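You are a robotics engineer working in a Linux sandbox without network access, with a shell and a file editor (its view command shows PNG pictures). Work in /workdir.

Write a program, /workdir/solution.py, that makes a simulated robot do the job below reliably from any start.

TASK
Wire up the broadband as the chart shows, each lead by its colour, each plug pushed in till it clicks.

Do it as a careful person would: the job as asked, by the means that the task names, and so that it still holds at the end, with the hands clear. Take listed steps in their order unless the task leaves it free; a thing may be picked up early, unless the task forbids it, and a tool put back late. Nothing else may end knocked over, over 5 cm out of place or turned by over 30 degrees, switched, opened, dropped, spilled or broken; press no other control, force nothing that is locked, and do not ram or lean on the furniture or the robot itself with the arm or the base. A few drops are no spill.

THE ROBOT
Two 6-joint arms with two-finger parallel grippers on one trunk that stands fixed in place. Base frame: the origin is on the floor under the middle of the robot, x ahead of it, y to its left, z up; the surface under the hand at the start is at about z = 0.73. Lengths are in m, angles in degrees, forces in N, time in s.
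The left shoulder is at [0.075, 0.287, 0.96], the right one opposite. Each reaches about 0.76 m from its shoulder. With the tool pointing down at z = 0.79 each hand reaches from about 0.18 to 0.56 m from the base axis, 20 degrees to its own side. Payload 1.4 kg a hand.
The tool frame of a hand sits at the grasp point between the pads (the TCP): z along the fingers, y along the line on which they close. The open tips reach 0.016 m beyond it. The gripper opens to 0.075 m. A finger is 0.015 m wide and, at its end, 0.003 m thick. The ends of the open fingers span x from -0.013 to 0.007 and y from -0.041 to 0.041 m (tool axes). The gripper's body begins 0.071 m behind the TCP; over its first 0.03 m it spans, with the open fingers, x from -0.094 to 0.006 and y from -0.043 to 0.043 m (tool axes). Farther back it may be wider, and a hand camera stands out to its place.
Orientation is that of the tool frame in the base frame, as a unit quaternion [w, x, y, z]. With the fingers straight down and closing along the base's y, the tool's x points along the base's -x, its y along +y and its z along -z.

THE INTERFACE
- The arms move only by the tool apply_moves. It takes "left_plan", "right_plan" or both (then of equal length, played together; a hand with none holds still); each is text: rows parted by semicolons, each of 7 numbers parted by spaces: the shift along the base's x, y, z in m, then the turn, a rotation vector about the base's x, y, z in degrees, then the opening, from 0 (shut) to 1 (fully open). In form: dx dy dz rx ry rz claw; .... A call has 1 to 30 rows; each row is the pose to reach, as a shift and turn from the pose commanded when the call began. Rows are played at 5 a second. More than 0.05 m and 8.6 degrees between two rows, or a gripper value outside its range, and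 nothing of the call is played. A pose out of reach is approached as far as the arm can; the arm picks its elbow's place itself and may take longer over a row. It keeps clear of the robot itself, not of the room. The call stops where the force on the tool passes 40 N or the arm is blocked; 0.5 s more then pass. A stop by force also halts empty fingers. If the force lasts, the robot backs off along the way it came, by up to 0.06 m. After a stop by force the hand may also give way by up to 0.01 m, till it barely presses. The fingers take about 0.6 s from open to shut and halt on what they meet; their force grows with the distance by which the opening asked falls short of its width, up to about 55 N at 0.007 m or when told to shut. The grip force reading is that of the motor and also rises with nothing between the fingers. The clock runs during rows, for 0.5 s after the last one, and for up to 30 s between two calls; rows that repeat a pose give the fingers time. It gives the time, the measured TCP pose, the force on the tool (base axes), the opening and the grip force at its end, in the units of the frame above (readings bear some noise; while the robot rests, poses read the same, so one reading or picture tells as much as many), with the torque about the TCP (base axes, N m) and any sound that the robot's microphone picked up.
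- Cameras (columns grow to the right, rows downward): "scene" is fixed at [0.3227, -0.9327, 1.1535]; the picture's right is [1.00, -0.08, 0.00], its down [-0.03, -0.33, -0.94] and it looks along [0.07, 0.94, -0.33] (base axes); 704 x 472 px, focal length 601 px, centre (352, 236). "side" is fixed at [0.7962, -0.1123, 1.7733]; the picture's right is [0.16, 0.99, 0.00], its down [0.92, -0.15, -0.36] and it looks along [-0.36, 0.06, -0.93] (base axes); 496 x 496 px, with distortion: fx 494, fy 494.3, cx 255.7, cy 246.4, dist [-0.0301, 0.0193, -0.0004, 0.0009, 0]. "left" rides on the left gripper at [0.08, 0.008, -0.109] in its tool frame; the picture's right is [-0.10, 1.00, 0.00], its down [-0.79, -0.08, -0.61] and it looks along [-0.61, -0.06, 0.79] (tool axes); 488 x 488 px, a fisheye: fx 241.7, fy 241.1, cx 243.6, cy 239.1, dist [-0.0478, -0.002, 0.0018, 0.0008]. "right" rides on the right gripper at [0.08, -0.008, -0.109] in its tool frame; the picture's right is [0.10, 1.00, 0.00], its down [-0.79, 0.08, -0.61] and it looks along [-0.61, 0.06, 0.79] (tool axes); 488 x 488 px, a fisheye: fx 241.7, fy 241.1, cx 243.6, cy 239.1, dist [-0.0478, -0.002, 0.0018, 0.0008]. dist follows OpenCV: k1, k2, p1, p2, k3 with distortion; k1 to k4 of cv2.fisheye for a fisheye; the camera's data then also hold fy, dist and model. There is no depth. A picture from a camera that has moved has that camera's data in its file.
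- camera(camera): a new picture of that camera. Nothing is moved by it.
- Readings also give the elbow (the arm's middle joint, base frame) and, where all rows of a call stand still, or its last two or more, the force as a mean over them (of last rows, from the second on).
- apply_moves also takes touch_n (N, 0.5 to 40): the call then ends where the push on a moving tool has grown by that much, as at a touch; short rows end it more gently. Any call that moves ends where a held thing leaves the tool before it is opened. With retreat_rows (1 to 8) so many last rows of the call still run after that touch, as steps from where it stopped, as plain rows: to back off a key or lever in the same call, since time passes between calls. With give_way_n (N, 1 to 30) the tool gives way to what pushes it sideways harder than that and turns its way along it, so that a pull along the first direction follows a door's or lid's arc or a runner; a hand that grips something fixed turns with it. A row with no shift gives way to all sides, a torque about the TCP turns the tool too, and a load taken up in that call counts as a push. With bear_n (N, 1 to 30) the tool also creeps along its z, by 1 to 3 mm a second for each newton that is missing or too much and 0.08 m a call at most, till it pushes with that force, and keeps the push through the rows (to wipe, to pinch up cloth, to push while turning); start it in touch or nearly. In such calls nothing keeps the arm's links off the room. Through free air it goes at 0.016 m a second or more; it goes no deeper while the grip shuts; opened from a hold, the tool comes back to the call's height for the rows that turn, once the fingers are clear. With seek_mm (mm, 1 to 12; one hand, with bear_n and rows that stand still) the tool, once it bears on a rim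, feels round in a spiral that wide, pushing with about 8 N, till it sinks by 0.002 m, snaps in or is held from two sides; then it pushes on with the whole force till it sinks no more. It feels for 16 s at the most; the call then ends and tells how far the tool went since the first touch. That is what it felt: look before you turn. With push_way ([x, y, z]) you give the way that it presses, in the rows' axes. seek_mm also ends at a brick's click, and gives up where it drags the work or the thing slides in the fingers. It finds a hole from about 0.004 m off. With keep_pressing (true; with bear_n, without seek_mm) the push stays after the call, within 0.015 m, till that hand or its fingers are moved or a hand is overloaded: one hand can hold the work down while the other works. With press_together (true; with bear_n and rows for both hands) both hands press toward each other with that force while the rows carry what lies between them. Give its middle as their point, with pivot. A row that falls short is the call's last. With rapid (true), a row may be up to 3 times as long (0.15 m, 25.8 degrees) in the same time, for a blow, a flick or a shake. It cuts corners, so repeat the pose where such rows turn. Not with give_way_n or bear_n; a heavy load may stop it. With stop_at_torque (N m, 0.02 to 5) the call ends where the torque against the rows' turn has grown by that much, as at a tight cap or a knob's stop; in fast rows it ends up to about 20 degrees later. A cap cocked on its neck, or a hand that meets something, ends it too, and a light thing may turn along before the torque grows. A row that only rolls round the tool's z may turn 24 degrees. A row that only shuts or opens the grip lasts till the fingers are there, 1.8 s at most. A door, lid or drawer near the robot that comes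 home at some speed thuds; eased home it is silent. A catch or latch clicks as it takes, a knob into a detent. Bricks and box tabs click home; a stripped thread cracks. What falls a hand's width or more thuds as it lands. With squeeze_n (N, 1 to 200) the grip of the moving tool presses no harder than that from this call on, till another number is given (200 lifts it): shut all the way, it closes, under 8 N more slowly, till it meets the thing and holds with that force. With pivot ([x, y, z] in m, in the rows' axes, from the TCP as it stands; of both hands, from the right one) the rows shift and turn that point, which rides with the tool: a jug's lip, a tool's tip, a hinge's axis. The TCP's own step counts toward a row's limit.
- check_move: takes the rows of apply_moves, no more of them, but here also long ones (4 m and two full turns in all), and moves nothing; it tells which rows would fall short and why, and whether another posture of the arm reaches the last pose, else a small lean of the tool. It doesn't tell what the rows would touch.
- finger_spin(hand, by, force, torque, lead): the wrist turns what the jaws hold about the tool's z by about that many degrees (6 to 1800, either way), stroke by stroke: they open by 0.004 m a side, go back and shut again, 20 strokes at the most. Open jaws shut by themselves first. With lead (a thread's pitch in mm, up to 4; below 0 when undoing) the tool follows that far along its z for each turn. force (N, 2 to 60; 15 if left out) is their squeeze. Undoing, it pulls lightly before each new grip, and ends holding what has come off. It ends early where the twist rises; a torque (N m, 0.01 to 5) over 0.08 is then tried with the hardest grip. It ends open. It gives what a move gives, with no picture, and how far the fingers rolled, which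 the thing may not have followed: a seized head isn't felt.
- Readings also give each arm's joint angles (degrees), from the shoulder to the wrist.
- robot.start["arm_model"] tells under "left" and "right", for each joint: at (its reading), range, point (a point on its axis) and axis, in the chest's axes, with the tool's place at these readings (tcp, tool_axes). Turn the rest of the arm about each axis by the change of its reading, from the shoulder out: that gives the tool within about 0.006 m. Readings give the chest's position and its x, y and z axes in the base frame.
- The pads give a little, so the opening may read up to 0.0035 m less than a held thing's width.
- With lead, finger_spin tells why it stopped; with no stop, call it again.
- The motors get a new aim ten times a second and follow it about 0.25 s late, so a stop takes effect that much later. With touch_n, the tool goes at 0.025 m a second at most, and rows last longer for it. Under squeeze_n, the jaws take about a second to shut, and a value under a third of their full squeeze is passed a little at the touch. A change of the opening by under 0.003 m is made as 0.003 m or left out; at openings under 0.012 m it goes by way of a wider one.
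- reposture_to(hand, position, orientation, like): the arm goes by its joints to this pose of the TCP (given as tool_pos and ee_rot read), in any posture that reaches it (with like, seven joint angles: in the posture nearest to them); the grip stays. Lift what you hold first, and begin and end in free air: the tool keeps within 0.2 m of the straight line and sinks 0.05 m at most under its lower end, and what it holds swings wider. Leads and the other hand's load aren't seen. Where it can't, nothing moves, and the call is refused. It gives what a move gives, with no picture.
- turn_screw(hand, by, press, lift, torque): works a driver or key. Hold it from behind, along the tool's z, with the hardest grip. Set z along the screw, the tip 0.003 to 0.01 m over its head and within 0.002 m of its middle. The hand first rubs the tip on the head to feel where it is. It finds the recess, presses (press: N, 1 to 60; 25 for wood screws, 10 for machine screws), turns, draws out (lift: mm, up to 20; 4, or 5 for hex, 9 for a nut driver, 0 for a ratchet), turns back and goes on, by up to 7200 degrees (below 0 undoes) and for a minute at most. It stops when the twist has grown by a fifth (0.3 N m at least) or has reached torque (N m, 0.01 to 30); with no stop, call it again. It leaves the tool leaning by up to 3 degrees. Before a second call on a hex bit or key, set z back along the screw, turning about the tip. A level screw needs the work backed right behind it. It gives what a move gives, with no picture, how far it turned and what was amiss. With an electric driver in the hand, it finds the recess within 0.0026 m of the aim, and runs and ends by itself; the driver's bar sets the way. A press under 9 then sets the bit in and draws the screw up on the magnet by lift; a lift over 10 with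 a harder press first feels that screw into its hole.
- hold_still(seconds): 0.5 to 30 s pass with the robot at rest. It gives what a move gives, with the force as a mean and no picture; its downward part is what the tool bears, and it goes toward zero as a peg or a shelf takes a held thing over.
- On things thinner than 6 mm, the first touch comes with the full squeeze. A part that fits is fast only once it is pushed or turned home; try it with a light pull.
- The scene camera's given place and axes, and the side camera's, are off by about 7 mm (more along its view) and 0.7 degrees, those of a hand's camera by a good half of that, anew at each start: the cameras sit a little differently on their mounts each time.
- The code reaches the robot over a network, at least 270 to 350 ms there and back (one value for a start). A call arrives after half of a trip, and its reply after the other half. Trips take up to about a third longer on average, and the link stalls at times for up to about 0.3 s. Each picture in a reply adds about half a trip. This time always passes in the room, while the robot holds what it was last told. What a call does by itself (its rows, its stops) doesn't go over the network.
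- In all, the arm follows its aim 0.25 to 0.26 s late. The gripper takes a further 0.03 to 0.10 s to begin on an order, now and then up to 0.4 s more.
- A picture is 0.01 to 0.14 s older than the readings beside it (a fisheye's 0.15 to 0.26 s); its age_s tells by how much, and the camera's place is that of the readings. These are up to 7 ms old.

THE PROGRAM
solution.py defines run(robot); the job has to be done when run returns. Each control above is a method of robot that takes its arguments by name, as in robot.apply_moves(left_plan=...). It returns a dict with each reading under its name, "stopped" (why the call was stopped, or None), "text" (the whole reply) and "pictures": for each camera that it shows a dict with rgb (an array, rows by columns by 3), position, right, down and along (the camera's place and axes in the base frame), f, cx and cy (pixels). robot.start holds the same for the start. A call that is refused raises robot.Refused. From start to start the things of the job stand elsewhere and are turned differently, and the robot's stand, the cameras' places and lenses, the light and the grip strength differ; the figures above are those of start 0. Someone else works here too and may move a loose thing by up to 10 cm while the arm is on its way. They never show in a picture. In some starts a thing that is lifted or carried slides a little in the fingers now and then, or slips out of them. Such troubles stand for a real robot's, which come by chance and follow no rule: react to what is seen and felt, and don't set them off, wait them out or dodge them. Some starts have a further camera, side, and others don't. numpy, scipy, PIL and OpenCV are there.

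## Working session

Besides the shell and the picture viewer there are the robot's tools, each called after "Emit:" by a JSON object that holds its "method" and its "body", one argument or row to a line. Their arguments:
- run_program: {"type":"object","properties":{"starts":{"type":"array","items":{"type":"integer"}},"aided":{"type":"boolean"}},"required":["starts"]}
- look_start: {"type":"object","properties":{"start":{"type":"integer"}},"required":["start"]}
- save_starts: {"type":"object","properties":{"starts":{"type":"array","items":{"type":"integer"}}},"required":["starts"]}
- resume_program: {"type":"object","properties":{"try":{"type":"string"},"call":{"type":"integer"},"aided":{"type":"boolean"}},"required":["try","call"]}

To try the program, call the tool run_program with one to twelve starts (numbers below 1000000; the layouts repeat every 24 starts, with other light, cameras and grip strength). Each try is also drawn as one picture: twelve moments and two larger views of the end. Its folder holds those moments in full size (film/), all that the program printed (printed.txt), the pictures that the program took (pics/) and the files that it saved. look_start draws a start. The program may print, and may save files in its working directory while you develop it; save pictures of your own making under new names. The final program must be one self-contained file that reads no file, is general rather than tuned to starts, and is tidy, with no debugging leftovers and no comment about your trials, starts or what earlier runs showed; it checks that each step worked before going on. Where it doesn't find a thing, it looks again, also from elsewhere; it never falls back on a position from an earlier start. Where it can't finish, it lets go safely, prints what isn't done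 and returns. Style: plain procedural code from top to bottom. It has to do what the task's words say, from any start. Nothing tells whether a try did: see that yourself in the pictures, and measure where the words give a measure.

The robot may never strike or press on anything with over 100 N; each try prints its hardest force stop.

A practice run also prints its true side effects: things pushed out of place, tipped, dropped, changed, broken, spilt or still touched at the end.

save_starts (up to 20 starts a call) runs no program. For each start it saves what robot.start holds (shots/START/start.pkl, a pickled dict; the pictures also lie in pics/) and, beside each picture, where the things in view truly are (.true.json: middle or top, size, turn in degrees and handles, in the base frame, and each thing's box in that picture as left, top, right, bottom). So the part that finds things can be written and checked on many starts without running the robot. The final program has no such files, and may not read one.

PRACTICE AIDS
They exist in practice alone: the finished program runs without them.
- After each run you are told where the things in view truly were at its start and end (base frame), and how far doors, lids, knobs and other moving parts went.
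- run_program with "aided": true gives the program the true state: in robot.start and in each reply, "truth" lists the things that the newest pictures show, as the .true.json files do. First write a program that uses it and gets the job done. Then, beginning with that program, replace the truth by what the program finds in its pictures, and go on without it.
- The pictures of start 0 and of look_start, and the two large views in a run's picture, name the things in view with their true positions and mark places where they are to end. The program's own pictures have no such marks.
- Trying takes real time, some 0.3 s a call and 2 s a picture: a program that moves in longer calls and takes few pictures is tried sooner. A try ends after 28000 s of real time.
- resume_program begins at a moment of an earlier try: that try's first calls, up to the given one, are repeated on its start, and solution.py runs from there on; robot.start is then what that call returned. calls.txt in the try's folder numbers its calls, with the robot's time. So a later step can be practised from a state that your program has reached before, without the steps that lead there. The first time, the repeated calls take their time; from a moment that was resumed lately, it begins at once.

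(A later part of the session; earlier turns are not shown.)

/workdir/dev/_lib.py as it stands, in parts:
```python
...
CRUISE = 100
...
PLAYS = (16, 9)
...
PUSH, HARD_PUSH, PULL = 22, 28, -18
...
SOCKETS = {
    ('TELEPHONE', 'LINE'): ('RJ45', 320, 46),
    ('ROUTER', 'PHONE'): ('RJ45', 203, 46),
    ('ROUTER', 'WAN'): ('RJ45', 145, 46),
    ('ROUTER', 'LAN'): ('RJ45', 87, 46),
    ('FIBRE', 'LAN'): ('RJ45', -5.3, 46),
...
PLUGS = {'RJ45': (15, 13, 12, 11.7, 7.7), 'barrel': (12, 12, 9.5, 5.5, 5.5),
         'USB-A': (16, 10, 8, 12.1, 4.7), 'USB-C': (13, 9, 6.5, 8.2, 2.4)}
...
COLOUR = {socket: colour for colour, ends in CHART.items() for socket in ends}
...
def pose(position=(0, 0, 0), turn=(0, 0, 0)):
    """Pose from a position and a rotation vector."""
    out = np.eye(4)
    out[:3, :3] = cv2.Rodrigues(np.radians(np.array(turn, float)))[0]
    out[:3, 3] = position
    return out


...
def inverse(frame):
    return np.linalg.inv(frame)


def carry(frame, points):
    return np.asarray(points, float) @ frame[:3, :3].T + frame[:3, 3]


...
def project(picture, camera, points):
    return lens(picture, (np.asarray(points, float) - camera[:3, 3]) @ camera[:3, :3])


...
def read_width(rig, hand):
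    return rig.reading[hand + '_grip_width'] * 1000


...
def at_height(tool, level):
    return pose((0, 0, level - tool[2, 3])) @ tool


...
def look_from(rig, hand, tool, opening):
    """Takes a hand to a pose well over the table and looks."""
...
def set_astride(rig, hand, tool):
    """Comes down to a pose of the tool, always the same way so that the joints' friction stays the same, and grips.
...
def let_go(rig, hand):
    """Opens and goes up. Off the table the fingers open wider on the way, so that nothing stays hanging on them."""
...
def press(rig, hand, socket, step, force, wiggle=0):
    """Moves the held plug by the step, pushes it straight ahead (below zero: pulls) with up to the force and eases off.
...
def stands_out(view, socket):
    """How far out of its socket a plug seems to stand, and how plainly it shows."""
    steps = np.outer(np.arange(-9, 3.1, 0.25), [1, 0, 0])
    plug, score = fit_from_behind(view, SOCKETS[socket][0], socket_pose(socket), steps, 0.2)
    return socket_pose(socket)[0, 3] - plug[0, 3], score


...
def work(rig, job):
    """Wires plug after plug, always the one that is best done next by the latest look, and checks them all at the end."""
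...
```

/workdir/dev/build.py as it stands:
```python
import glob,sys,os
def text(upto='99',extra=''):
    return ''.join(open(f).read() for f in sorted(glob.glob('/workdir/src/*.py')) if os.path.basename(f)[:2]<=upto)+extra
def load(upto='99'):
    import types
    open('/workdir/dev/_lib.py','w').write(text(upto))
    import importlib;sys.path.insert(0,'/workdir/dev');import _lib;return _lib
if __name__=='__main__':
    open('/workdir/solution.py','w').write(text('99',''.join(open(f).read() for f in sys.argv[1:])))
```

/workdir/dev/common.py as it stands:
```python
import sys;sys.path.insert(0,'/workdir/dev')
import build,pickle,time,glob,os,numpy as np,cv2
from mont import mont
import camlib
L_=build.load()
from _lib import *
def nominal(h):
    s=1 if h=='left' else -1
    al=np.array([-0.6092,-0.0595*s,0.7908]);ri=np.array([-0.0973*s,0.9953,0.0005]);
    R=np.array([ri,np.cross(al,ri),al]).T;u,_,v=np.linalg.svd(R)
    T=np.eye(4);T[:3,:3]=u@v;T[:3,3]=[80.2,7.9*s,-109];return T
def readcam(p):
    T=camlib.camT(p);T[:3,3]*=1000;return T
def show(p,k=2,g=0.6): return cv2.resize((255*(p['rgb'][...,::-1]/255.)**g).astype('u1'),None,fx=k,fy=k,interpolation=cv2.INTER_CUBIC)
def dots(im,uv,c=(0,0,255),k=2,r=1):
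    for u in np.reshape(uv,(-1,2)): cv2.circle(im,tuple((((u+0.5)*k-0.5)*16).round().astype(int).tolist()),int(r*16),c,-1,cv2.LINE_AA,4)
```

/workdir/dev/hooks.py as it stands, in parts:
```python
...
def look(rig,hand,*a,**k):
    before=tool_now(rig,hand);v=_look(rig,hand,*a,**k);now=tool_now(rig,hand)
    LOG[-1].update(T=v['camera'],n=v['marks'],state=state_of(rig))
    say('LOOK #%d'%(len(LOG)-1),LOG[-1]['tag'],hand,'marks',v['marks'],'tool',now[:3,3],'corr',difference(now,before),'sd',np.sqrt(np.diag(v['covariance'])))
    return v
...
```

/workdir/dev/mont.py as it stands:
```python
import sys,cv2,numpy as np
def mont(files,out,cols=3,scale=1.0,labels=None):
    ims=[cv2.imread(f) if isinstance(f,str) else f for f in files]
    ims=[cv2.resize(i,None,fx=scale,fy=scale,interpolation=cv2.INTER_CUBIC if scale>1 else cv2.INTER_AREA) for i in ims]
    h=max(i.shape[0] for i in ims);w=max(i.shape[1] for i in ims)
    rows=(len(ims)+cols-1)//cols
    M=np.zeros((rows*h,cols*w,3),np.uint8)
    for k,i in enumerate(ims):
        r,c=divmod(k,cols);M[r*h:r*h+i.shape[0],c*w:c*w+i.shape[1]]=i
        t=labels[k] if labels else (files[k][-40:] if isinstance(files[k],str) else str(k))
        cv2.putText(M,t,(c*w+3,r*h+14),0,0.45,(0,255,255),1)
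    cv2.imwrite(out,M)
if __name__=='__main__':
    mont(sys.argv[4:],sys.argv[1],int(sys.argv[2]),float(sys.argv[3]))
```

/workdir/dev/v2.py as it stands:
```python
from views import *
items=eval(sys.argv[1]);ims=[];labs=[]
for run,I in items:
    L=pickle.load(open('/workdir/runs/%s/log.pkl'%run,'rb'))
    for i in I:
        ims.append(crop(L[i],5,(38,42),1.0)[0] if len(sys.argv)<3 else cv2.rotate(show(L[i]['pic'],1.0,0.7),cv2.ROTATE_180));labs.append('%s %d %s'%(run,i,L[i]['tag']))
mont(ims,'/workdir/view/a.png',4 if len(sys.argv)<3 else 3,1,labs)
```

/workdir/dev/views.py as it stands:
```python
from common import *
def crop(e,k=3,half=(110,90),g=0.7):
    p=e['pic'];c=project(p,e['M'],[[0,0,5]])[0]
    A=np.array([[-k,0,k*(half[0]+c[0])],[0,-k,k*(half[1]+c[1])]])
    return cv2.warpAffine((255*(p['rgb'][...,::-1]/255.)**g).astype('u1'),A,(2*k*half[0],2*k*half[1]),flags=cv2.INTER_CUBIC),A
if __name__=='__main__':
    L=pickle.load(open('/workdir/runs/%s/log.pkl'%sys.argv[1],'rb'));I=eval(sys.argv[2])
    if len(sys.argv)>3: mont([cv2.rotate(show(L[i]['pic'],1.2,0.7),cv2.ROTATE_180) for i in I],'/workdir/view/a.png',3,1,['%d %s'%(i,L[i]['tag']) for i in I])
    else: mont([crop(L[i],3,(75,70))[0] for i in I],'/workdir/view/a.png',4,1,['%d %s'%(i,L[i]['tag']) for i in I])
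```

```bash
cd /workdir/dev; grep -n "HOME?" ../runs/024_start55/log.txt | cut -c1-140; python - <<'E'
from common import *
L=pickle.load(open('/workdir/runs/024_start55/log.pkl','rb'))
last=None
for i,e in enumerate(L):
    T=[t for t in e['truth'] or [] if t['name']=='white plug' and abs(t['centre'][1]+0.185)<0.02 and t['centre'][2]>0.76]
    if T and (last is None or abs(T[0]['yaw']-last)>=1): print(i,e['tag'],e['socket'],T[0]['centre'],T[0]['yaw'],T[0]['tilt']);last=T[0]['yaw']
E
python v2.py "[('024_start55',[39,45,68,69,70,71,72,76,131])]" full
```

```text
66:[56 94s] HOME? #17 LAN [0.  6.5] true-est nose [-0.25  0.3   0.44
104:[84 143s] HOME? #24 USB [-2.5  6.2] true-est nose [-0.53  0.2  -0.18
137:[108 183s] HOME? #31 12 V [-0.2  6. ] true-est nose [-0.    0.    0.42
170:[132 222s] HOME? #38 USB [0.  4.9] true-est nose [-0.25  0.    0.  
317:[231 413s] HOME? #60 PHONE [1.  6.8] true-est nose [-0.25  0.44  0.  
350:[255 453s] HOME? #67 LINE [-0.2  6.8] true-est nose [-0.25  0.    0.  
410:[298 530s] HOME? #76 POWER [-0.2  5.7] true-est nose [-0.    0.3   0.42
533:[368 653s] HOME? #99 WAN [0.  7.8] true-est nose [-0.25  0.    0.  
590:[408 719s] HOME? #109 LAN [0.2 6.4] true-est nose [-0.25  0.    0.  
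639:[443 788s] HOME? #115 LAN [3.8 0.5] true-est nose [ -0.27 234.32   0
714:[499 891s] HOME? #128 LAN [0.2 5.1] true-est nose [-0.25  0.2   0.  
718:[501 894s] HOME? #129 USB [0.8 5.2] true-est nose [-0.29 -0.22  0.41
721:[503 896s] HOME? #130 12 V [0.2 6. ] true-est nose [-0.    0.    0.42
724:[505 899s] HOME? #131 USB [2.5 4.7] true-est nose [-1.78  0.72  0.39
727:[507 901s] HOME? #132 LAN [0.  5.4] true-est nose [-0.25  0.2   0.  
730:[509 904s] HOME? #133 POWER [0.2 5.2] true-est nose [-0.    0.3   0.42
734:[512 908s] HOME? #134 LAN [0.5 7.3] true-est nose [-0.25  0.3   0.44
740:[517 918s] HOME? #135 LAN [1.  6.5] true-est nose [-0.25  0.    0.  
743:[519 920s] HOME? #136 WAN [0.  7.7] true-est nose [-0.25  0.44  0.  
746:[521 922s] HOME? #137 PHONE [0.8 6.3] true-est nose [-0.26  0.44  0.44
749:[523 925s] HOME? #138 LINE [-0.2  6.8] true-est nose [-0.25  0.44  0.  
20 push_home ('DRIVE', 'USB') [0.505, -0.185, 0.781] -90.0 70
34 push_home ('BACKUP', 'USB') [0.544, -0.183, 0.776] -88.0 89
41 inspect ('FIBRE', 'POWER') [0.543, -0.186, 0.776] -81.0 91
```

View /workdir/view/a.png

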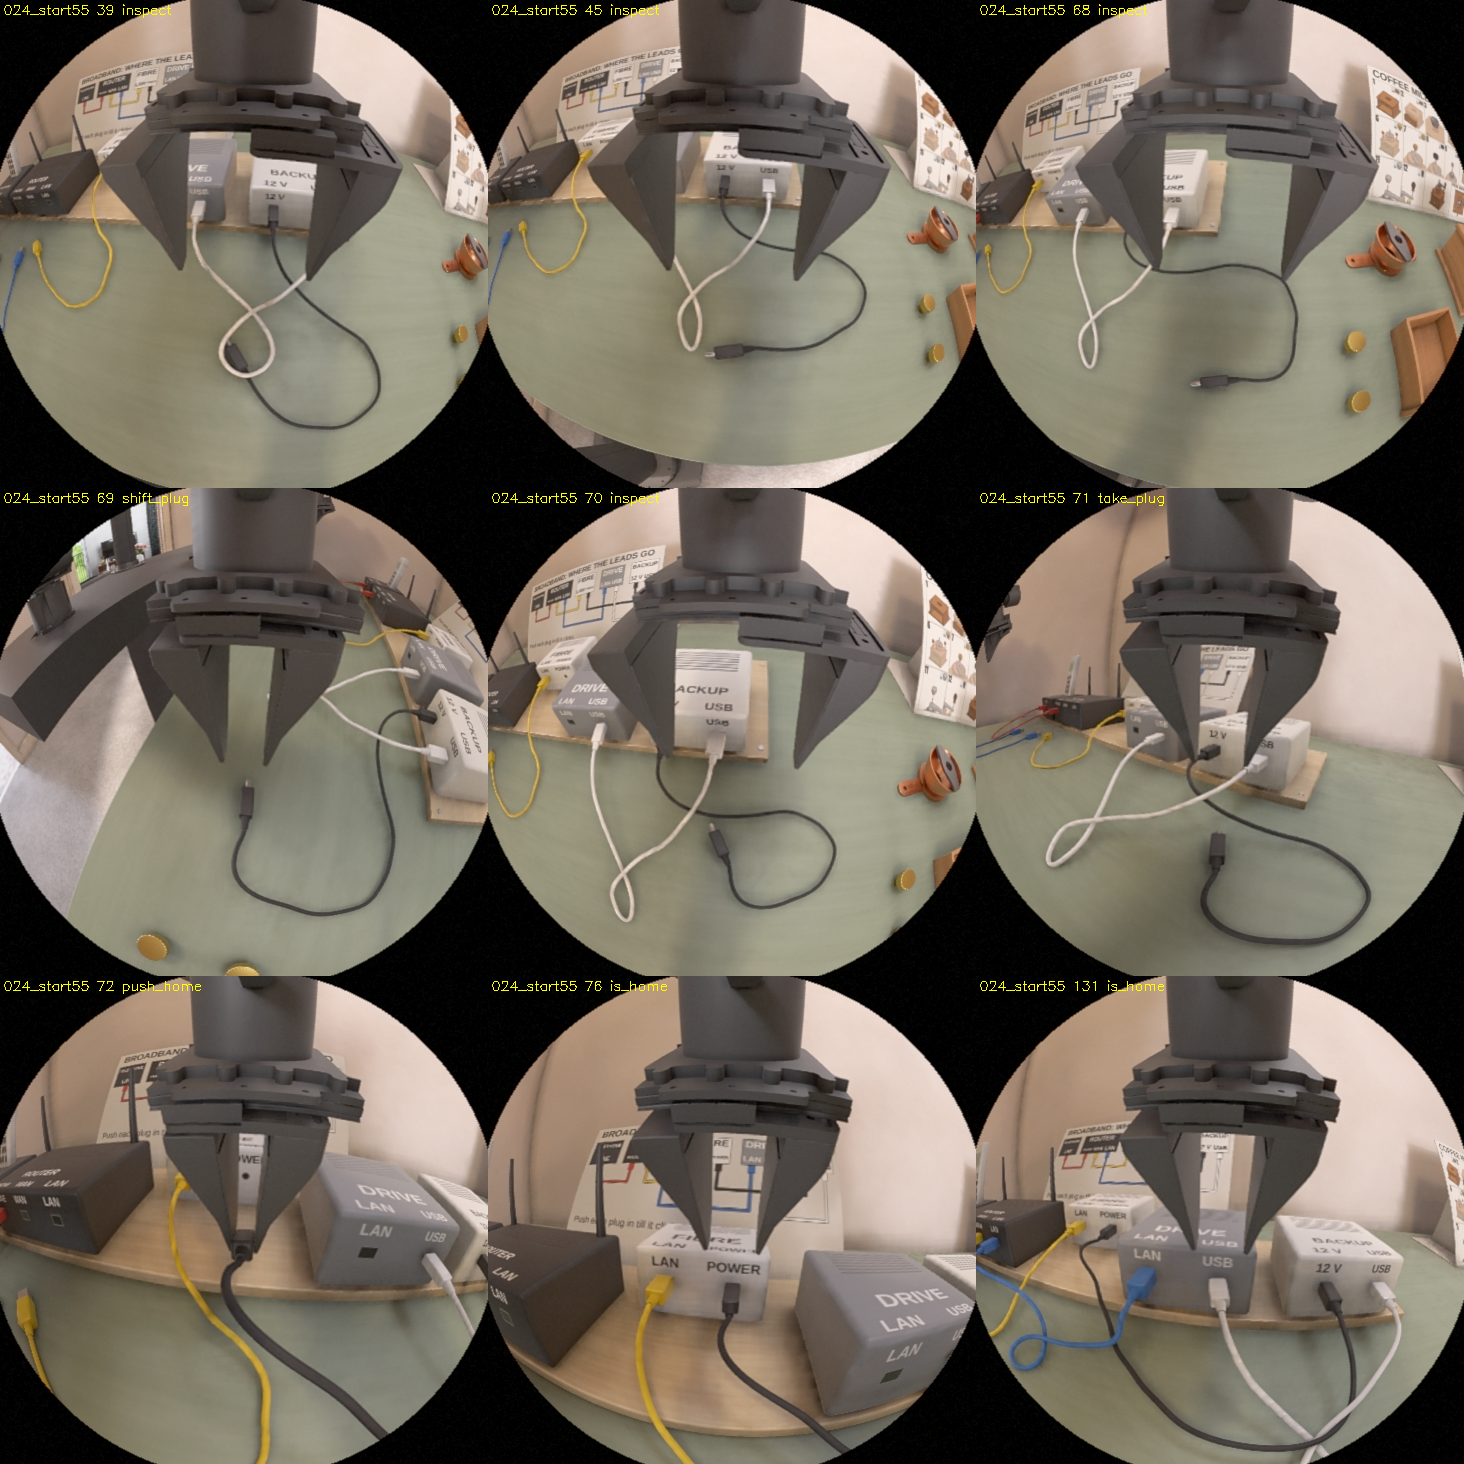

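```bash
cd /workdir; grep -c "heard" runs/024_start55/log.txt; grep "heard" runs/024_start55/log.txt | sed 's/\[.*\] w/ w/' | cut -c1-200 | head -30; awk '/^\[132 /,/^\[146 /' runs/024_start55/log.txt | cut -c1-200; cat > dev/x3.py <<'E'

RESUME=('024_start55',473)
def experiment(rig,job):
    work(rig,job)
    for socket in sorted(SOCKETS, key=lambda socket: SOCKETS[socket][1]):
        hand,tool=job.pushed[socket];width=PLUGS[SOCKETS[socket][0]][0];CUR['socket']=socket
        def tr():
            t=min((t for t in LAST['truth'] if t['name']==COLOUR[socket]+' plug'),key=lambda t:abs(t['centre'][1]*1000-20-SOCKETS[socket][1]));return t['centre'],t['yaw'],t['tilt']
        o=stands_out(look_from(rig, hand, at_height(pose((-15, 0, 0)) @ tool, CRUISE), width + PLAYS[0]), socket);before=tr()
        there=set_astride(rig,hand,pose((0,0,1.5))@tool);w=read_width(rig,hand);heard=[l for l in rig.reading['text'].split('\n') if l.startswith('heard')]
        c=there and press(rig,hand,socket,[0,0,0],PUSH)
        let_go(rig,hand);o2=stands_out(look(rig,hand),socket)
        print(socket,there,round(w,1),heard,'click',c,before,tr(),np.round(o,1),np.round(o2,1))
E
python dev/build.py dev/hooks.py dev/x3.py
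```

```text
11
 w 14.0/0 g60  ['heard: snap']
 w 11.9/0 g60  ['heard: snap', 'stopped in row 18 (right hand): the arm was blocked; the commanded pose is now the measured one']
 w 11.2/0 g60  ['heard: snap']
 w 15.1/0 g59  ['heard: snap']
 w 14.0/0 g60  ['heard: snap']
 w 14.0/0 g60  ['heard: snap']
 w 11.2/0 g60  ['heard: snap']
 w 14.0/0 g60  ['heard: snap']
 w 14.0/0 g60  ['heard: snap']
 w 0.0/0 g45  ['heard: thud', 'stopped in row 3 (right hand): the held thing left the tool; the commanded pose is now the measured one']
 w 14.0/0 g60  ['heard: snap']
[132 222s] LOOK #38 is_home right marks 17 tool [ -39.11 -346.88   99.22] corr [-0.04  1.17 -0.59  0.02 -0.02  0.11] sd [0.32 0.15 0.21 0.04 0.11 0.07]
[132 222s] HOME? #38 USB [0.  4.9] true-est nose [-0.25  0.    0.  
[132 222s] ==== RESULT white ('BACKUP', 'USB') home
[132 222s] ORDER blaL 9.4 bluR 9.4 redR 9.6 yelL 12.0 bluL 12.5 redL 13.8
[132 222s] ==== WIRE black ('FIBRE', 'POWER') [-169. -264.] 35
[133 225s]   mv look_from r 8 [-99.68  85.47  24.17   0.61  36.27  -0.05] short [-0.08  1.47 -2.93  0.48  0.46 -0.07] F [ 0.7 -1.2 -1.1] w 74.9/75 g0  
[134 225s] LOOK #39 inspect right marks 4 tool [-136.34 -268.03  132.71] corr [ 2.34 -2.08 -0.19 -0.13 -0.33 -0.15] sd [1.13 0.58 1.04 0.12 0.33 0.13]
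[134 225s] INSPECT #39 right True [-169. -265.] 34 true-est nose [-1.66  0.49  0.  ] pitch/yaw [0. 0.] covers [('white', -5.5)]
[134 225s] ORDER blaL 9.4 bluR 9.4 redR 9.6 yelL 12.0 bluL 12.5 redL 13.8
[134 225s] SHIFTS 487 ('right', '[-201. -288.] 38', 15.4, array([-236.37, -348.75,   20.98]), '[-211. -318.] 51')
[135 231s]   mv look_from r 8 [-65.44 -19.35 -33.82  -1.06  -0.19  37.9 ] short [-0.14 -0.35  1.78  0.06 -0.82  0.91] F [ 1.6 -0.3 -0.4] w 15.5/15 g0  
[136 231s] LOOK #40 shift_plug right marks 2 tool [-201.19 -287.81   98.39] corr [ 0.  0.  0. -0. -0. -0.] sd [1.45 1.21 1.51 0.34 0.27 0.3 ]
[137 234s]   mv set_astride r 4 [  0.56  -0.23 -58.51   0.31  -0.73   0.92] short [-0.74 -0.63 -1.61 -0.13  0.34 -0.16] F [ 1.3 -2.1  1.7] w 15.5/15 g0  
[138 235s]   mv set_astride r 2 [ -0.57  -0.6  -17.73  -0.13   0.34  -0.16] short [ 0.33 -0.3  -0.53 -0.1   0.23 -0.16] F [-0.9 -0.4  0.9] w 15.5/15 g0  
[139 237s]   mv set_astride r 4 [  0.44  -0.29 -11.1   -0.1    0.23  -0.16] short [ 0.04 -0.09 -2.6  -0.06 -0.24 -0.17] F [-1.9  0.1  1.7] w 15.5/15 g0  
[140 238s]   mv set_grip r 2 [0. 0. 0. 0. 0. 0.] short [-1.6   0.5  -0.3   0.29  0.22  0.01] F [-2.1 -0.5  2.7] w 2.5/0 g60  
[140 238s] GRIP right width 2.5 pitch 0 off [ 1.63 -0.42  1.42]
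[141 240s]   mv shift_plug r 2 [-1.63  0.4   4.53  0.23 -0.02 -0.16] short [ 0.77 -0.2   3.73  0.01 -0.1  -0.16] F [1.  0.5 0.2] w 2.5/0 g60  
[142 242s]   mv shift_plug r 9 [-33.45 -63.09   3.41  -0.48  -0.41  -0.18] short [-26.25  -9.79  -1.99  -2.3    5.17  -0.84] F [ 4.1  4.  -1.8] w 2.5/0 g60  
[143 244s]   mv shift_plug r 5 [-26.21  -9.8   -5.9   -2.29   5.17  -0.87] short [-23.91  -7.    -3.2   -1.91   5.04  -0.45] F [4.7 4.5 1.5] w 2.5/0 g60  
[144 246s]   mv set_grip r 2 [0. 0. 0. 0. 0. 0.] short [46.   13.2   3.8   3.43 -9.14  1.01] F [1.3 1.  0.9] w 15.5/16 g0  
[145 247s]   mv let_go r 3 [-0.17 -0.01 18.18 -0.   -0.   -0.  ] short [ 5.93  1.09  3.58 -0.05 -1.34  0.22] F [ 0.8  0.5 -0.9] w 15.5/16 g0  
[146 249s]   mv let_go r 6 [ 5.14  1.11 68.62 -0.05 -1.34  0.22] short [ 0.04  1.61  0.22  0.18 -0.19 -0.01] F [ 1.7  0.  -0.5] w 40.3/40 g0  
```

Emit:
{"method": "resume_program", "body": {
  "try": "024_start55",
  "call": 473,
  "aided": true
}}

```text
start 55: the program ran to its end; ended at 2073 s after 617 calls; force stops 1, the hardest at 64 N; side effects: none; picture: runs/026_start55/film.png
truly, at the start (base frame, m): yellow lead middle [0.347, 0.058, 0.732]; yellow plug middle [0.475, 0.091, 0.736], turned -98.0 degrees; yellow plug middle [0.463, -0.004, 0.736], turned -98.0 degrees; blue lead middle [0.327, 0.172, 0.732]; blue plug middle [0.43, 0.252, 0.736], turned -73.0 degrees; blue plug middle [0.458, 0.16, 0.736], turned -73.0 degrees; black lead middle [0.317, -0.354, 0.732]; black plug middle [0.39, -0.246, 0.736], turned -56.0 degrees; black plug middle [0.444, -0.326, 0.736], turned -56.0 degrees; red lead middle [0.355, 0.39, 0.732]; red plug middle [0.475, 0.444, 0.736], turned -87.0 degrees; red plug middle [0.48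, 0.348, 0.736], turned -87.0 degrees; white lead middle [0.366, -0.182, 0.732]; white plug middle [0.477, -0.115, 0.735], turned -81.0 degrees; white plug middle [0.492, -0.21, 0.734], turned -81.0 degrees; thumb nut middle [0.33, -0.55, 0.741], turned -90.0 degrees
truly, at the end (base frame, m): yellow lead middle [0.489, 0.065, 0.751]; yellow plug middle [0.547, 0.165, 0.776], turned -90.0 degrees; yellow plug middle [0.649, 0.016, 0.776], turned -91.0 degrees; blue lead middle [0.466, 0.042, 0.742]; blue plug middle [0.547, 0.107, 0.776], turned -90.0 degrees; blue plug middle [0.5, -0.068, 0.738], turned -170.0 degrees; black lead middle [0.502, -0.158, 0.762]; black plug middle [0.648, -0.039, 0.775], turned -90.0 degrees; black plug middle [0.546, -0.272, 0.776], turned -90.0 degrees; red lead middle [0.427, 0.281, 0.752]; red plug middle [0.547, 0.34, 0.776], turned -90.0 degrees; red plug middle [0.547, 0.224, 0.776], turned -92.0 degrees; white lead middle [0.443, -0.248, 0.754]; white plug middle [0.545, -0.328, 0.776], turned -90.0 degrees; white plug middle [0.543, -0.183, 0.775], turned -89.0 degrees; thumb nut middle [0.33, -0.55, 0.741], turned -90.0 degrees
('BACKUP', 'USB') True 14.8 [] click False ([0.545, -0.326, 0.776], -94.0, 91) ([0.545, -0.328, 0.776], -90.0, 91) [0.2 4.3] [1.  3.8]
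('BACKUP', '12 V') True 11.2 [] click False ([0.546, -0.272, 0.776], -90.0, 91) ([0.546, -0.272, 0.776], -90.0, 91) [0.2 5.8] [0.2 4.9]
('DRIVE', 'USB') True 11.5 [] click False ([0.543, -0.186, 0.775], -81.0, 92) ([0.543, -0.183, 0.775], -89.0, 93) [1.7 4.1] [2.5 5.1]
('DRIVE', 'LAN') True 0.0 [] click False ([0.5, -0.068, 0.738], -170.0, 90) ([0.5, -0.068, 0.738], -170.0, 90) [3.2 0.6] [3.8 0.3]
('FIBRE', 'POWER') True 11.2 [] click False ([0.648, -0.039, 0.776], -88.0, 91) ([0.648, -0.039, 0.775], -90.0, 92) [0.  5.1] [0.8 5.4]
('FIBRE', 'LAN') False 31.0 [] click False ([0.649, 0.016, 0.776], -91.0, 90) ([0.649, 0.016, 0.776], -91.0, 90) [0.2 6.8] [0.2 2.5]
('ROUTER', 'LAN') True 14.0 [] click False ([0.547, 0.108, 0.776], -92.0, 91) ([0.547, 0.107, 0.776], -90.0, 91) [1.2 6.2] [0.8 6.3]
('ROUTER', 'WAN') True 14.0 [] click False ([0.547, 0.165, 0.776], -89.0, 90) ([0.547, 0.165, 0.776], -90.0, 91) [0.2 7.4] [1.  7.5]
('ROUTER', 'PHONE') True 14.4 [] click False ([0.547, 0.223, 0.776], -89.0, 91) ([0.547, 0.224, 0.776], -92.0, 91) [1.  6.4] [1.2 6.6]
('TELEPHONE', 'LINE') True 14.0 [] click False ([0.547, 0.34, 0.776], -89.0, 90) ([0.547, 0.34, 0.776], -90.0, 90) [0.  6.7] [0.2 6.7]
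```

```bash
cd /workdir; dev/rep.sh 026 | cut -c1-330 | head -70; grep -n "stopped in" runs/026_start55/log.txt | cut -c1-330 | head -20
```

```text
== 026_start55 [1090 2072s] END
    [477 854s] GUESS ('DRIVE', 'LAN') [-139.  -56.] -110
@473 blu/DRI #2l [-102 -136 ] -101 ERR[-1.16 18.08  0.5 ] g11.9/p51 -> not gripped
@491 blu/DRI #4l [ -94 -139 ] -97 ERR[-0.92  8.21  0.5 ] g12.2/p51 -> not gripped
@502 blu/DRI #6l [ -91 -139 ] -97 ERR[-3.36 11.52  0.5 ] g12.2/p51 off[4.39, -2.54, 3.89] -> not gripped
@513 blu/DRI #8l [ -88 -139 ] -103 ERR[-13.4  21.2   0.5] STOP(set_grip) g12.2/p51 off[9.08, -4.65, 15.56] -> not gripped
@524 blu/DRI #10l [ -96 -138 ] -120 ERR[1.97 6.8  0.5 ] S g1.8/p28 -> shifted
@538 blu/DRI #13r [-235 -69 ] -143 S g12.2/p14 -> shifted
@558 blu/DRI #15r [-134 -80 ] -95 ERR[-1.05 -6.29  0.5 ] g12.2/p51 -> not gripped
@572 blu/DRI #17l [-131 -80 ] -95 ERR[ 0.21 -7.01  0.5 ] g12.2/p51 -> not gripped
@583 blu/DRI #19l [-129 -80 ] -93 ERR[ 1.48 -3.45  1.5 ] g12.2/p51 -> not gripped
@594 blu/DRI #21l [-126 -81 ] -93 g12.2/p51 -> not gripped
@605 blu/DRI #23l [-123 -82 ] -94 g11.9/p51 -> not gripped
@616 blu/DRI #25l [-118 -83 ] -93 g12.2/p51 -> not gripped
@627 blu/DRI #27l [-113 -83 ] -90 g12.2/p51 -> not gripped
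@638 blu/DRI #29l [-110 -84 ] -90 g12.2/p51 -> not gripped
@649 blu/DRI #31l [-108 -85 ] -90 g12.2/p51 -> not gripped
@660 blu/DRI #33l [-106 -85 ] -88 ERR[ 1.08 -3.58  1.5 ] g12.2/p51 -> not gripped
@671 blu/DRI #35l [-104 -86 ] -89 g11.9/p51 -> not gripped
@682 blu/DRI #37l [-102 -86 ] -88 g11.9/p51 -> not gripped
@693 blu/DRI #39l [-99 -86 ] -88 g12.2/p51 -> not gripped
@704 blu/DRI #41l [-97 -86 ] -86 g12.2/p51 -> not gripped
@715 blu/DRI #43l [-96 -86 ] -86 g12.2/p51 -> not gripped
@726 blu/DRI #45l [-93 -87 ] -85 g12.2/p51 -> not gripped
@737 blu/DRI #47l [-91 -87 ] -85 g11.9/p51 -> not gripped
@748 blu/DRI #49l [-90 -87 ] -83 ERR[ 0.48 -3.51  1.5 ] g11.9/p51 -> not gripped
@759 blu/DRI #51l [-89 -87 ] -83 g12.2/p51 -> not gripped
@770 blu/DRI #53l [-88 -87 ] -84 g12.2/p51 -> not gripped
@781 blu/DRI #55l [-88 -87 ] -83 g12.2/p51 -> not gripped
@792 blu/DRI #57l [-86 -87 ] -83 g11.9/p51 -> not gripped
@803 blu/DRI #59l [-83 -86 ] -83 g11.9/p51 -> not gripped
@814 blu/DRI #61l [-82 -86 ] -83 g12.2/p51 -> not gripped
@825 blu/DRI #63l [-79 -86 ] -83 g12.2/p51 -> not gripped
@836 blu/DRI #65l [-77 -86 ] -81 g12.2/p51 -> not gripped
@847 blu/DRI #67l [-77 -87 ] -81 g12.2/p51 -> not gripped
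@858 blu/DRI #69l [-75 -86 ] -80 ERR[ 0.85 -3.48  1.5 ] g12.2/p51 -> not gripped
@869 blu/DRI #71l [-73 -86 ] -80 g11.9/p51 -> not gripped
@880 blu/DRI #73l [-73 -86 ] -80 g12.2/p51 -> not gripped
@891 blu/DRI #75l [-72 -87 ] -80 g12.2/p51 -> not gripped
@902 blu/DRI #77l [-71 -87 ] -80 g12.2/p51 -> not gripped
@913 blu/DRI #79l [-71 -87 ] -80 g12.2/p51 -> not gripped
@924 blu/DRI #81l [-71 -87 ] -80 g12.2/p51 -> not gripped
@935 blu/DRI #83l [-70 -87 ] -80 g12.2/p51 -> not gripped
@946 blu/DRI #85l [-67 -87 ] -80 g12.2/p51 -> not gripped
@957 blu/DRI #87l [-64 -86 ] -80 g12.2/p51 -> not gripped
@968 blu/DRI #89l [-62 -86 ] -80 g11.9/p51 -> not gripped
@979 blu/DRI #91l [-61 -86 ] -80 g12.2/p51 -> not gripped
    [1022 1951s] HOME? #98 USB [2.5 5.1] true-est nose [-1.53  0.59  0.18
    [1024 1953s] HOME? #99 LAN [3.2 0.6] true-est nose [-68.12  34.33 -38
    [1032 1968s] HOME? #100 LAN [3.8 0.3] true-est nose [-68.12  34.33 -38
    [1048 1995s] HOME? #104 LAN [0.2 2.5] true-est nose [-0.25  0.86  0.
plain: 0
71:[521 947s]   mv set_grip l 2 [0. 0. 0. 0. 0. 0.] short [ -7.1    3.8  -13.9    1.68   1.73   0.6 ] F [ 3.2 -1.6 -0.7] w 12.2/0 g60  ['stopped in row 1 (left hand): the force on the tool passed its limit at 64 N (the readings are from after the stop); the commanded pose is now the measured one']
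```

View /workdir/runs/026_start55/film.png

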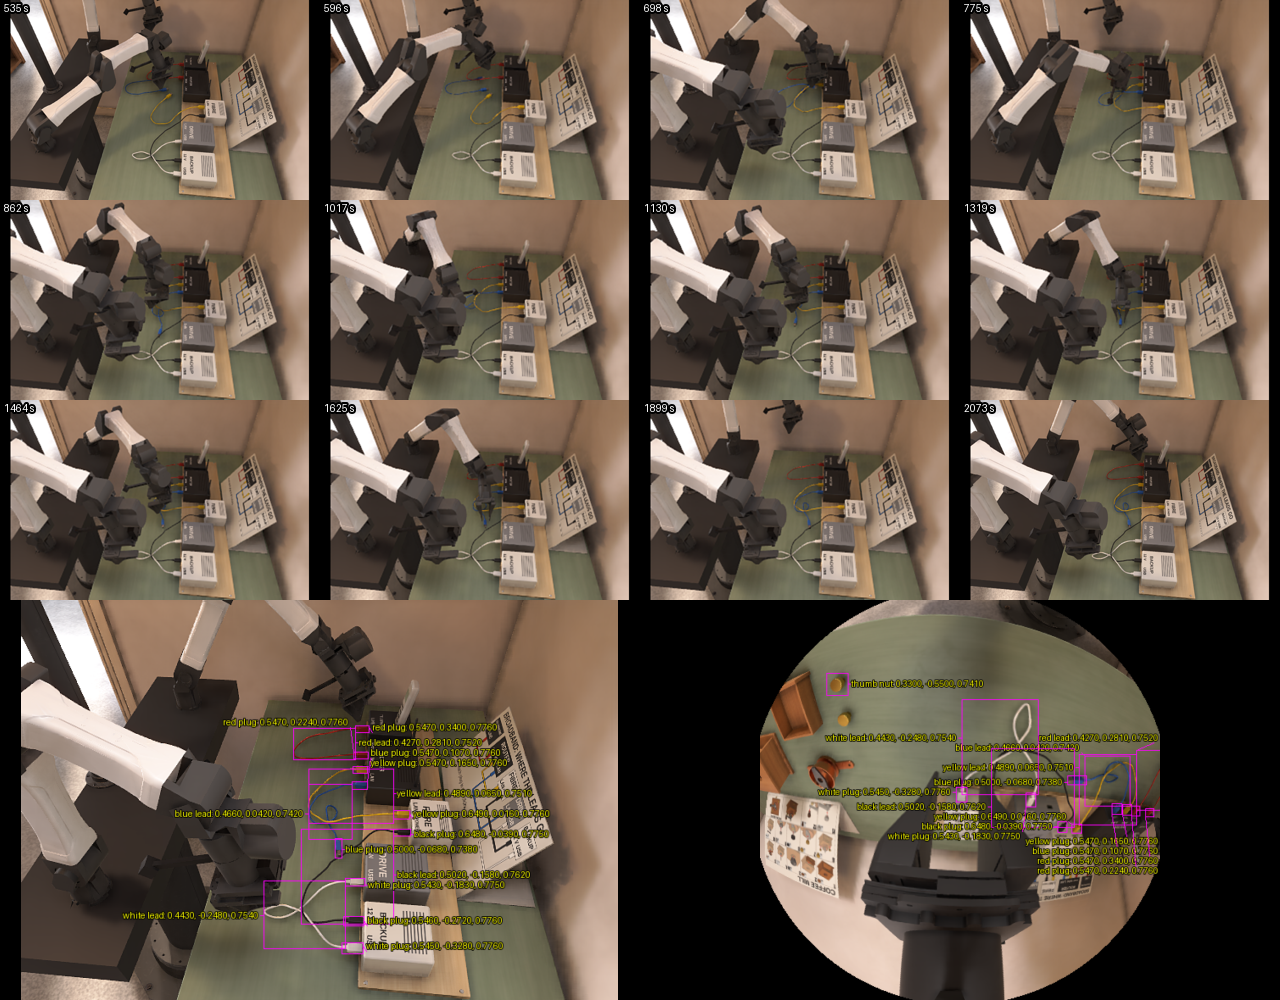

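```bash
cd /workdir/dev; sed -n 1,20p ../runs/026_start55/log.txt | cut -c1-220; sed -n 58,75p ../runs/026_start55/log.txt | cut -c1-220; python - <<'E'
from common import *
L=pickle.load(open('/workdir/runs/026_start55/log.pkl','rb'))
for i in (2,3,9,13,15,16,18): print(i,L[i]['tag'],L[i]['n'],L[i]['r'][L[i]['h']+'_joint angles'])
for t in L[15]['truth']:
    if 'blue' in t['name']: print(t)
def zoom(e,P,r=26,k=7):
    u=project(e['pic'],e['T'],P).round().astype(int);im=np.pad(e['pic']['rgb'],((r,r),(r,r),(0,0)))[u[1]:u[1]+2*r,u[0]:u[0]+2*r,::-1]
    return cv2.rotate(cv2.resize((255*(im/255.)**0.7).astype('u1'),None,fx=k,fy=k,interpolation=cv2.INTER_CUBIC),cv2.ROTATE_180)
ims=[];labs=[]
B=pose((561.3,20,730))
for i in (2,3,13,14,15,16,17,18):
    e=L[i];t=[t for t in e['truth'] if t['name']=='blue plug' and t['centre'][2]<0.76]
    if t: ims.append(zoom(e,carry(inverse(B),np.array(t[0]['centre'])*1000)));labs.append('%d %s'%(i,e['tag']))
L=pickle.load(open('/workdir/runs/024_start55/log.pkl','rb'))
for i,c in ((13,'yellow'),(54,'red'),(55,'red'),(122,'blue'),(123,'blue'),(32,'white'),(33,'white'),(19,'white')):
    e=L[i];T=[carry(inverse(B),np.array(t['centre'])*1000) for t in e['truth'] if t['name']==c+' plug' and t['centre'][2]<0.76]
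    if T: ims.append(zoom(e,min(T,key=lambda p:np.linalg.norm(p-carry(e['T'],[0,0,150])))));labs.append('%d %s'%(i,e['tag']))
mont(ims,'/workdir/view/a.png',4,1,labs)
E
```

```text
[473 846s] ORDER bluR 12.7
[473 846s] ==== WIRE blue ('DRIVE', 'LAN') [-156.  159.] 25
[474 848s]   mv rise l 4 [ 0.22  0.01 51.02  0.   -0.01  0.  ] short [-0.68 -0.79  0.22 -0.01  0.11 -0.11] F [ 1.1  0.  -0.3] w 40.0/40 g0  
[475 850s]   mv park l 6 [-49.33 213.72  72.17   3.23 -13.6  -24.15] short [-0.93  1.32 -1.63 -0.14  0.29 -0.02] F [ 1.6  0.3 -0.1] w 40.0/40 g0  
[476 854s]   mv look_from r 17 [-75.85 707.68 -86.79  -0.29 -12.37  58.67] short [ -6.05  33.08 -11.19  -1.47   0.63   2.95] F [-1.3  0.4  0.3] w 74.5/75 g0  
[477 854s] LOOK #0 inspect right marks 12 tool [-176.93  121.68  137.09] corr [-0.68 -3.02 -5.94 -0.99  0.32  0.03] sd [0.4  0.5  0.7  0.04 0.17 0.08]
[477 854s] GUESS ('DRIVE', 'LAN') [-139.  -56.] -110
[478 859s]   mv park r 12 [ -23.33 -507.07   68.12   -6.07    3.9     3.09] short [-1.33  5.63  3.32  1.76 -0.02  0.35] F [ 2.7 -0.2  0.3] w 74.5/75 g0  
[479 862s]   mv look_from l 11 [  62.47 -428.09  -93.68   -0.31    1.92   -0.12] short [ 1.07  0.21 -3.68  0.59  0.12  0.19] F [-2.4  3.9 -0.3] w 74.9/75 g0  
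[480 862s] LOOK #1 inspect left marks 11 tool [-143.48  -57.65  130.96] corr [-3.34 -1.49 -2.78  0.01  0.39 -0.46] sd [0.43 0.76 0.73 0.06 0.21 0.09]
[481 865s]   mv look_from l 4 [ 19.58 -82.91  -0.64   0.27 -12.43   0.79] short [  6.78 -24.61   5.16  -0.34  -4.03   0.45] F [ 2.2 -2.5 -0.2] w 74.9/75 g0  
[482 865s] LOOK #2 inspect left marks 7 tool [-128.16 -118.48  127.51] corr [ 1.37 -2.77  2.75 -0.36 -0.64 -0.56] sd [0.74 0.91 1.   0.11 0.26 0.15]
[482 865s] INSPECT #2 left True [-102. -136.] -101 true-est nose [-1.16 18.08  0.5 ] pitch/yaw [ 0. 34.] covers []
[482 865s] ORDER bluR 15.1
[483 872s]   mv look_from l 19 [ 31.51 -15.25 -29.69 -25.75 -19.9  -97.67] short [-0.69  1.25 -5.59  0.73  0.19 -0.36] F [-2.3  1.6  0.8] w 30.6/31 g0  
[484 872s] LOOK #3 take_plug left marks 6 tool [-105.01 -125.83  100.6 ] corr [-4.84  2.68 -5.03  0.98  1.2   0.09] sd [0.52 0.65 0.44 0.15 0.17 0.18]
[485 874s]   mv set_astride l 5 [  9.22  -6.64 -60.51  -0.47  -1.64   1.78] short [-0.68 -0.24  0.09  0.04 -0.02  0.2 ] F [ 0.7  0.  -1. ] w 30.6/31 g0  
[486 876s]   mv set_astride l 2 [ -0.71  -0.22 -15.95   0.04  -0.02   0.2 ] short [-1.01  0.18 -1.55  0.12  0.04  0.16] F [-0.8  1.7 -0.2] w 30.6/31 g0  
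[487 877s]   mv set_astride l 5 [ -1.02   0.19 -12.08   0.12   0.04   0.16] short [-0.52  0.49 -2.68  0.24  0.32 -0.16] F [ 1.9 -0.1  2.3] w 30.6/31 g1  
[488 879s]   mv set_grip l 2 [0. 0. 0. 0. 0. 0.] short [ 0.8  -0.1   0.2  -0.06 -0.44  0.21] F [-0.9  1.8  1.1] w 11.9/0 g60  
[513 930s]   mv let_go l 7 [ 5.14 -3.86 80.41 -1.15 -1.36  0.1 ] short [-0.66  1.34 -1.59  0.15 -0.09 -0.14] F [-2.9  1.2 -0.8] w 40.0/40 g0  
[513 930s] ==== RESULT blue ('DRIVE', 'LAN') not gripped
[513 930s] ORDER bluR 21.5
[513 930s] ==== WIRE blue ('DRIVE', 'LAN') [ -91. -140.] -97
[514 934s]   mv look_from l 18 [-36.37  -0.02  29.38  20.2   21.04  95.24] short [-2.57 -2.42 -3.72  1.81  2.14  6.66] F [ 3.9 -2.5 -1.4] w 74.9/75 g0  
[515 934s] LOOK #8 inspect left marks 18 tool [-111.29 -138.57  135.28] corr [ 3.18  0.12  1.89 -0.83 -0.55  0.34] sd [0.33 0.31 0.45 0.04 0.15 0.06]
[515 934s] INSPECT #8 left True [ -88. -139.] -103 true-est nose [-13.4  21.2   0.5] pitch/yaw [ 0. 65.] covers []
[515 934s] ORDER bluR 21.7
[516 940s]   mv look_from l 18 [ 29.51   1.65 -37.22 -19.24 -15.82 -94.94] short [ 0.61  0.85 -0.52 -0.49  0.26 -0.1 ] F [-5.2  2.   0.2] w 31.0/31 g0  
[517 940s] LOOK #9 take_plug left marks 6 tool [ -90.63 -131.79   98.3 ] corr [-3.6  -0.46 -2.15  0.81  0.47 -0.37] sd [0.38 0.6  0.37 0.14 0.16 0.15]
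[518 943s]   mv set_astride l 4 [  4.54   0.13 -58.48  -0.94  -0.03   0.17] short [ 0.84  0.03  2.62 -0.1  -0.11  0.11] F [ 3.3 -2.9 -0.9] w 31.0/31 g0  
[519 944s]   mv set_astride l 2 [  0.86   0.02 -13.43  -0.1   -0.11   0.11] short [-1.34  1.22 -4.43  0.15  0.34 -0.02] F [-0.9  0.6  0.8] w 31.0/31 g0  
[520 946s]   mv set_astride l 5 [ -1.33   1.21 -14.96   0.15   0.34  -0.02] short [-1.93  0.91 -3.46  0.39  0.19 -0.05] F [-1.7  0.6  1. ] w 31.0/31 g0  
[521 947s]   mv set_grip l 2 [0. 0. 0. 0. 0. 0.] short [ -7.1    3.8  -13.9    1.68   1.73   0.6 ] F [ 3.2 -1.6 -0.7] w 12.2/0 g60  ['stopped in row 1 (left hand): the force on the tool passed its limit at 64 N (the read
[521 947s] GRIP left width 12.2 pitch 51 off [ 9.08 -4.65 15.56]
[522 949s]   mv set_grip l 2 [0. 0. 0. 0. 0. 0.] short [ 3.2  -2.2   8.8  -0.8  -0.8  -0.25] F [1.1 0.  0.3] w 25.2/25 g0  
[523 950s]   mv let_go l 3 [ 0.04  0.03 18.02 -0.   -0.    0.  ] short [ 2.44 -1.87  7.22 -0.44 -0.52 -0.1 ] F [ 2.6 -1.3 -1.2] w 25.2/25 g0  
[524 952s]   mv let_go l 6 [ 2.27 -1.74 67.59 -0.44 -0.52 -0.1 ] short [-1.73 -1.74  1.49 -0.39 -0.23 -0.24] F [ 9.2 -4.7 -2.5] w 40.3/40 g0  
2 inspect 7 [49.2, 71.5, 0.0, 19.6, 75.1, 106.3, 40.6]
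3 take_plug 6 [37.2, 57.2, 0.0, 61.7, 32.6, 46.4, -57.2]
9 take_plug 6 [36.8, 63.0, 0.0, 50.3, 40.3, 46.3, -61.6]
13 inspect 2 [35.6, 34.5, 0.0, 86.9, 55.7, 87.0, 38.6]
15 inspect 10 [31.6, 43.9, 0.0, 68.0, 57.1, 91.5, 34.7]
16 take_plug 6 [34.3, 41.6, 0.0, 90.5, 16.3, 48.4, -54.8]
18 take_plug 6 [34.9, 42.2, 0.0, 90.1, 16.2, 48.9, -54.1]
{'name': 'blue lead', 'centre': [0.433, 0.055, 0.747], 'corners': [[0.388, 0.043, 0.742], [0.429, -0.037, 0.737], [0.523, 0.107, 0.776], [0.438, 0.095, 0.77]], 'top_z': 0.776}
{'name': 'blue plug', 'centre': [0.547, 0.107, 0.776], 'size': [0.015, 0.013, 0.051], 'yaw': -90.0, 'tilt': 91, 'foot_top_z': [0.769, 0.783]}
{'name': 'blue plug', 'centre': [0.427, -0.06, 0.737], 'size': [0.015, 0.013, 0.051], 'yaw': 162.0, 'tilt': 90, 'foot_top_z': [0.73, 0.745]}
```

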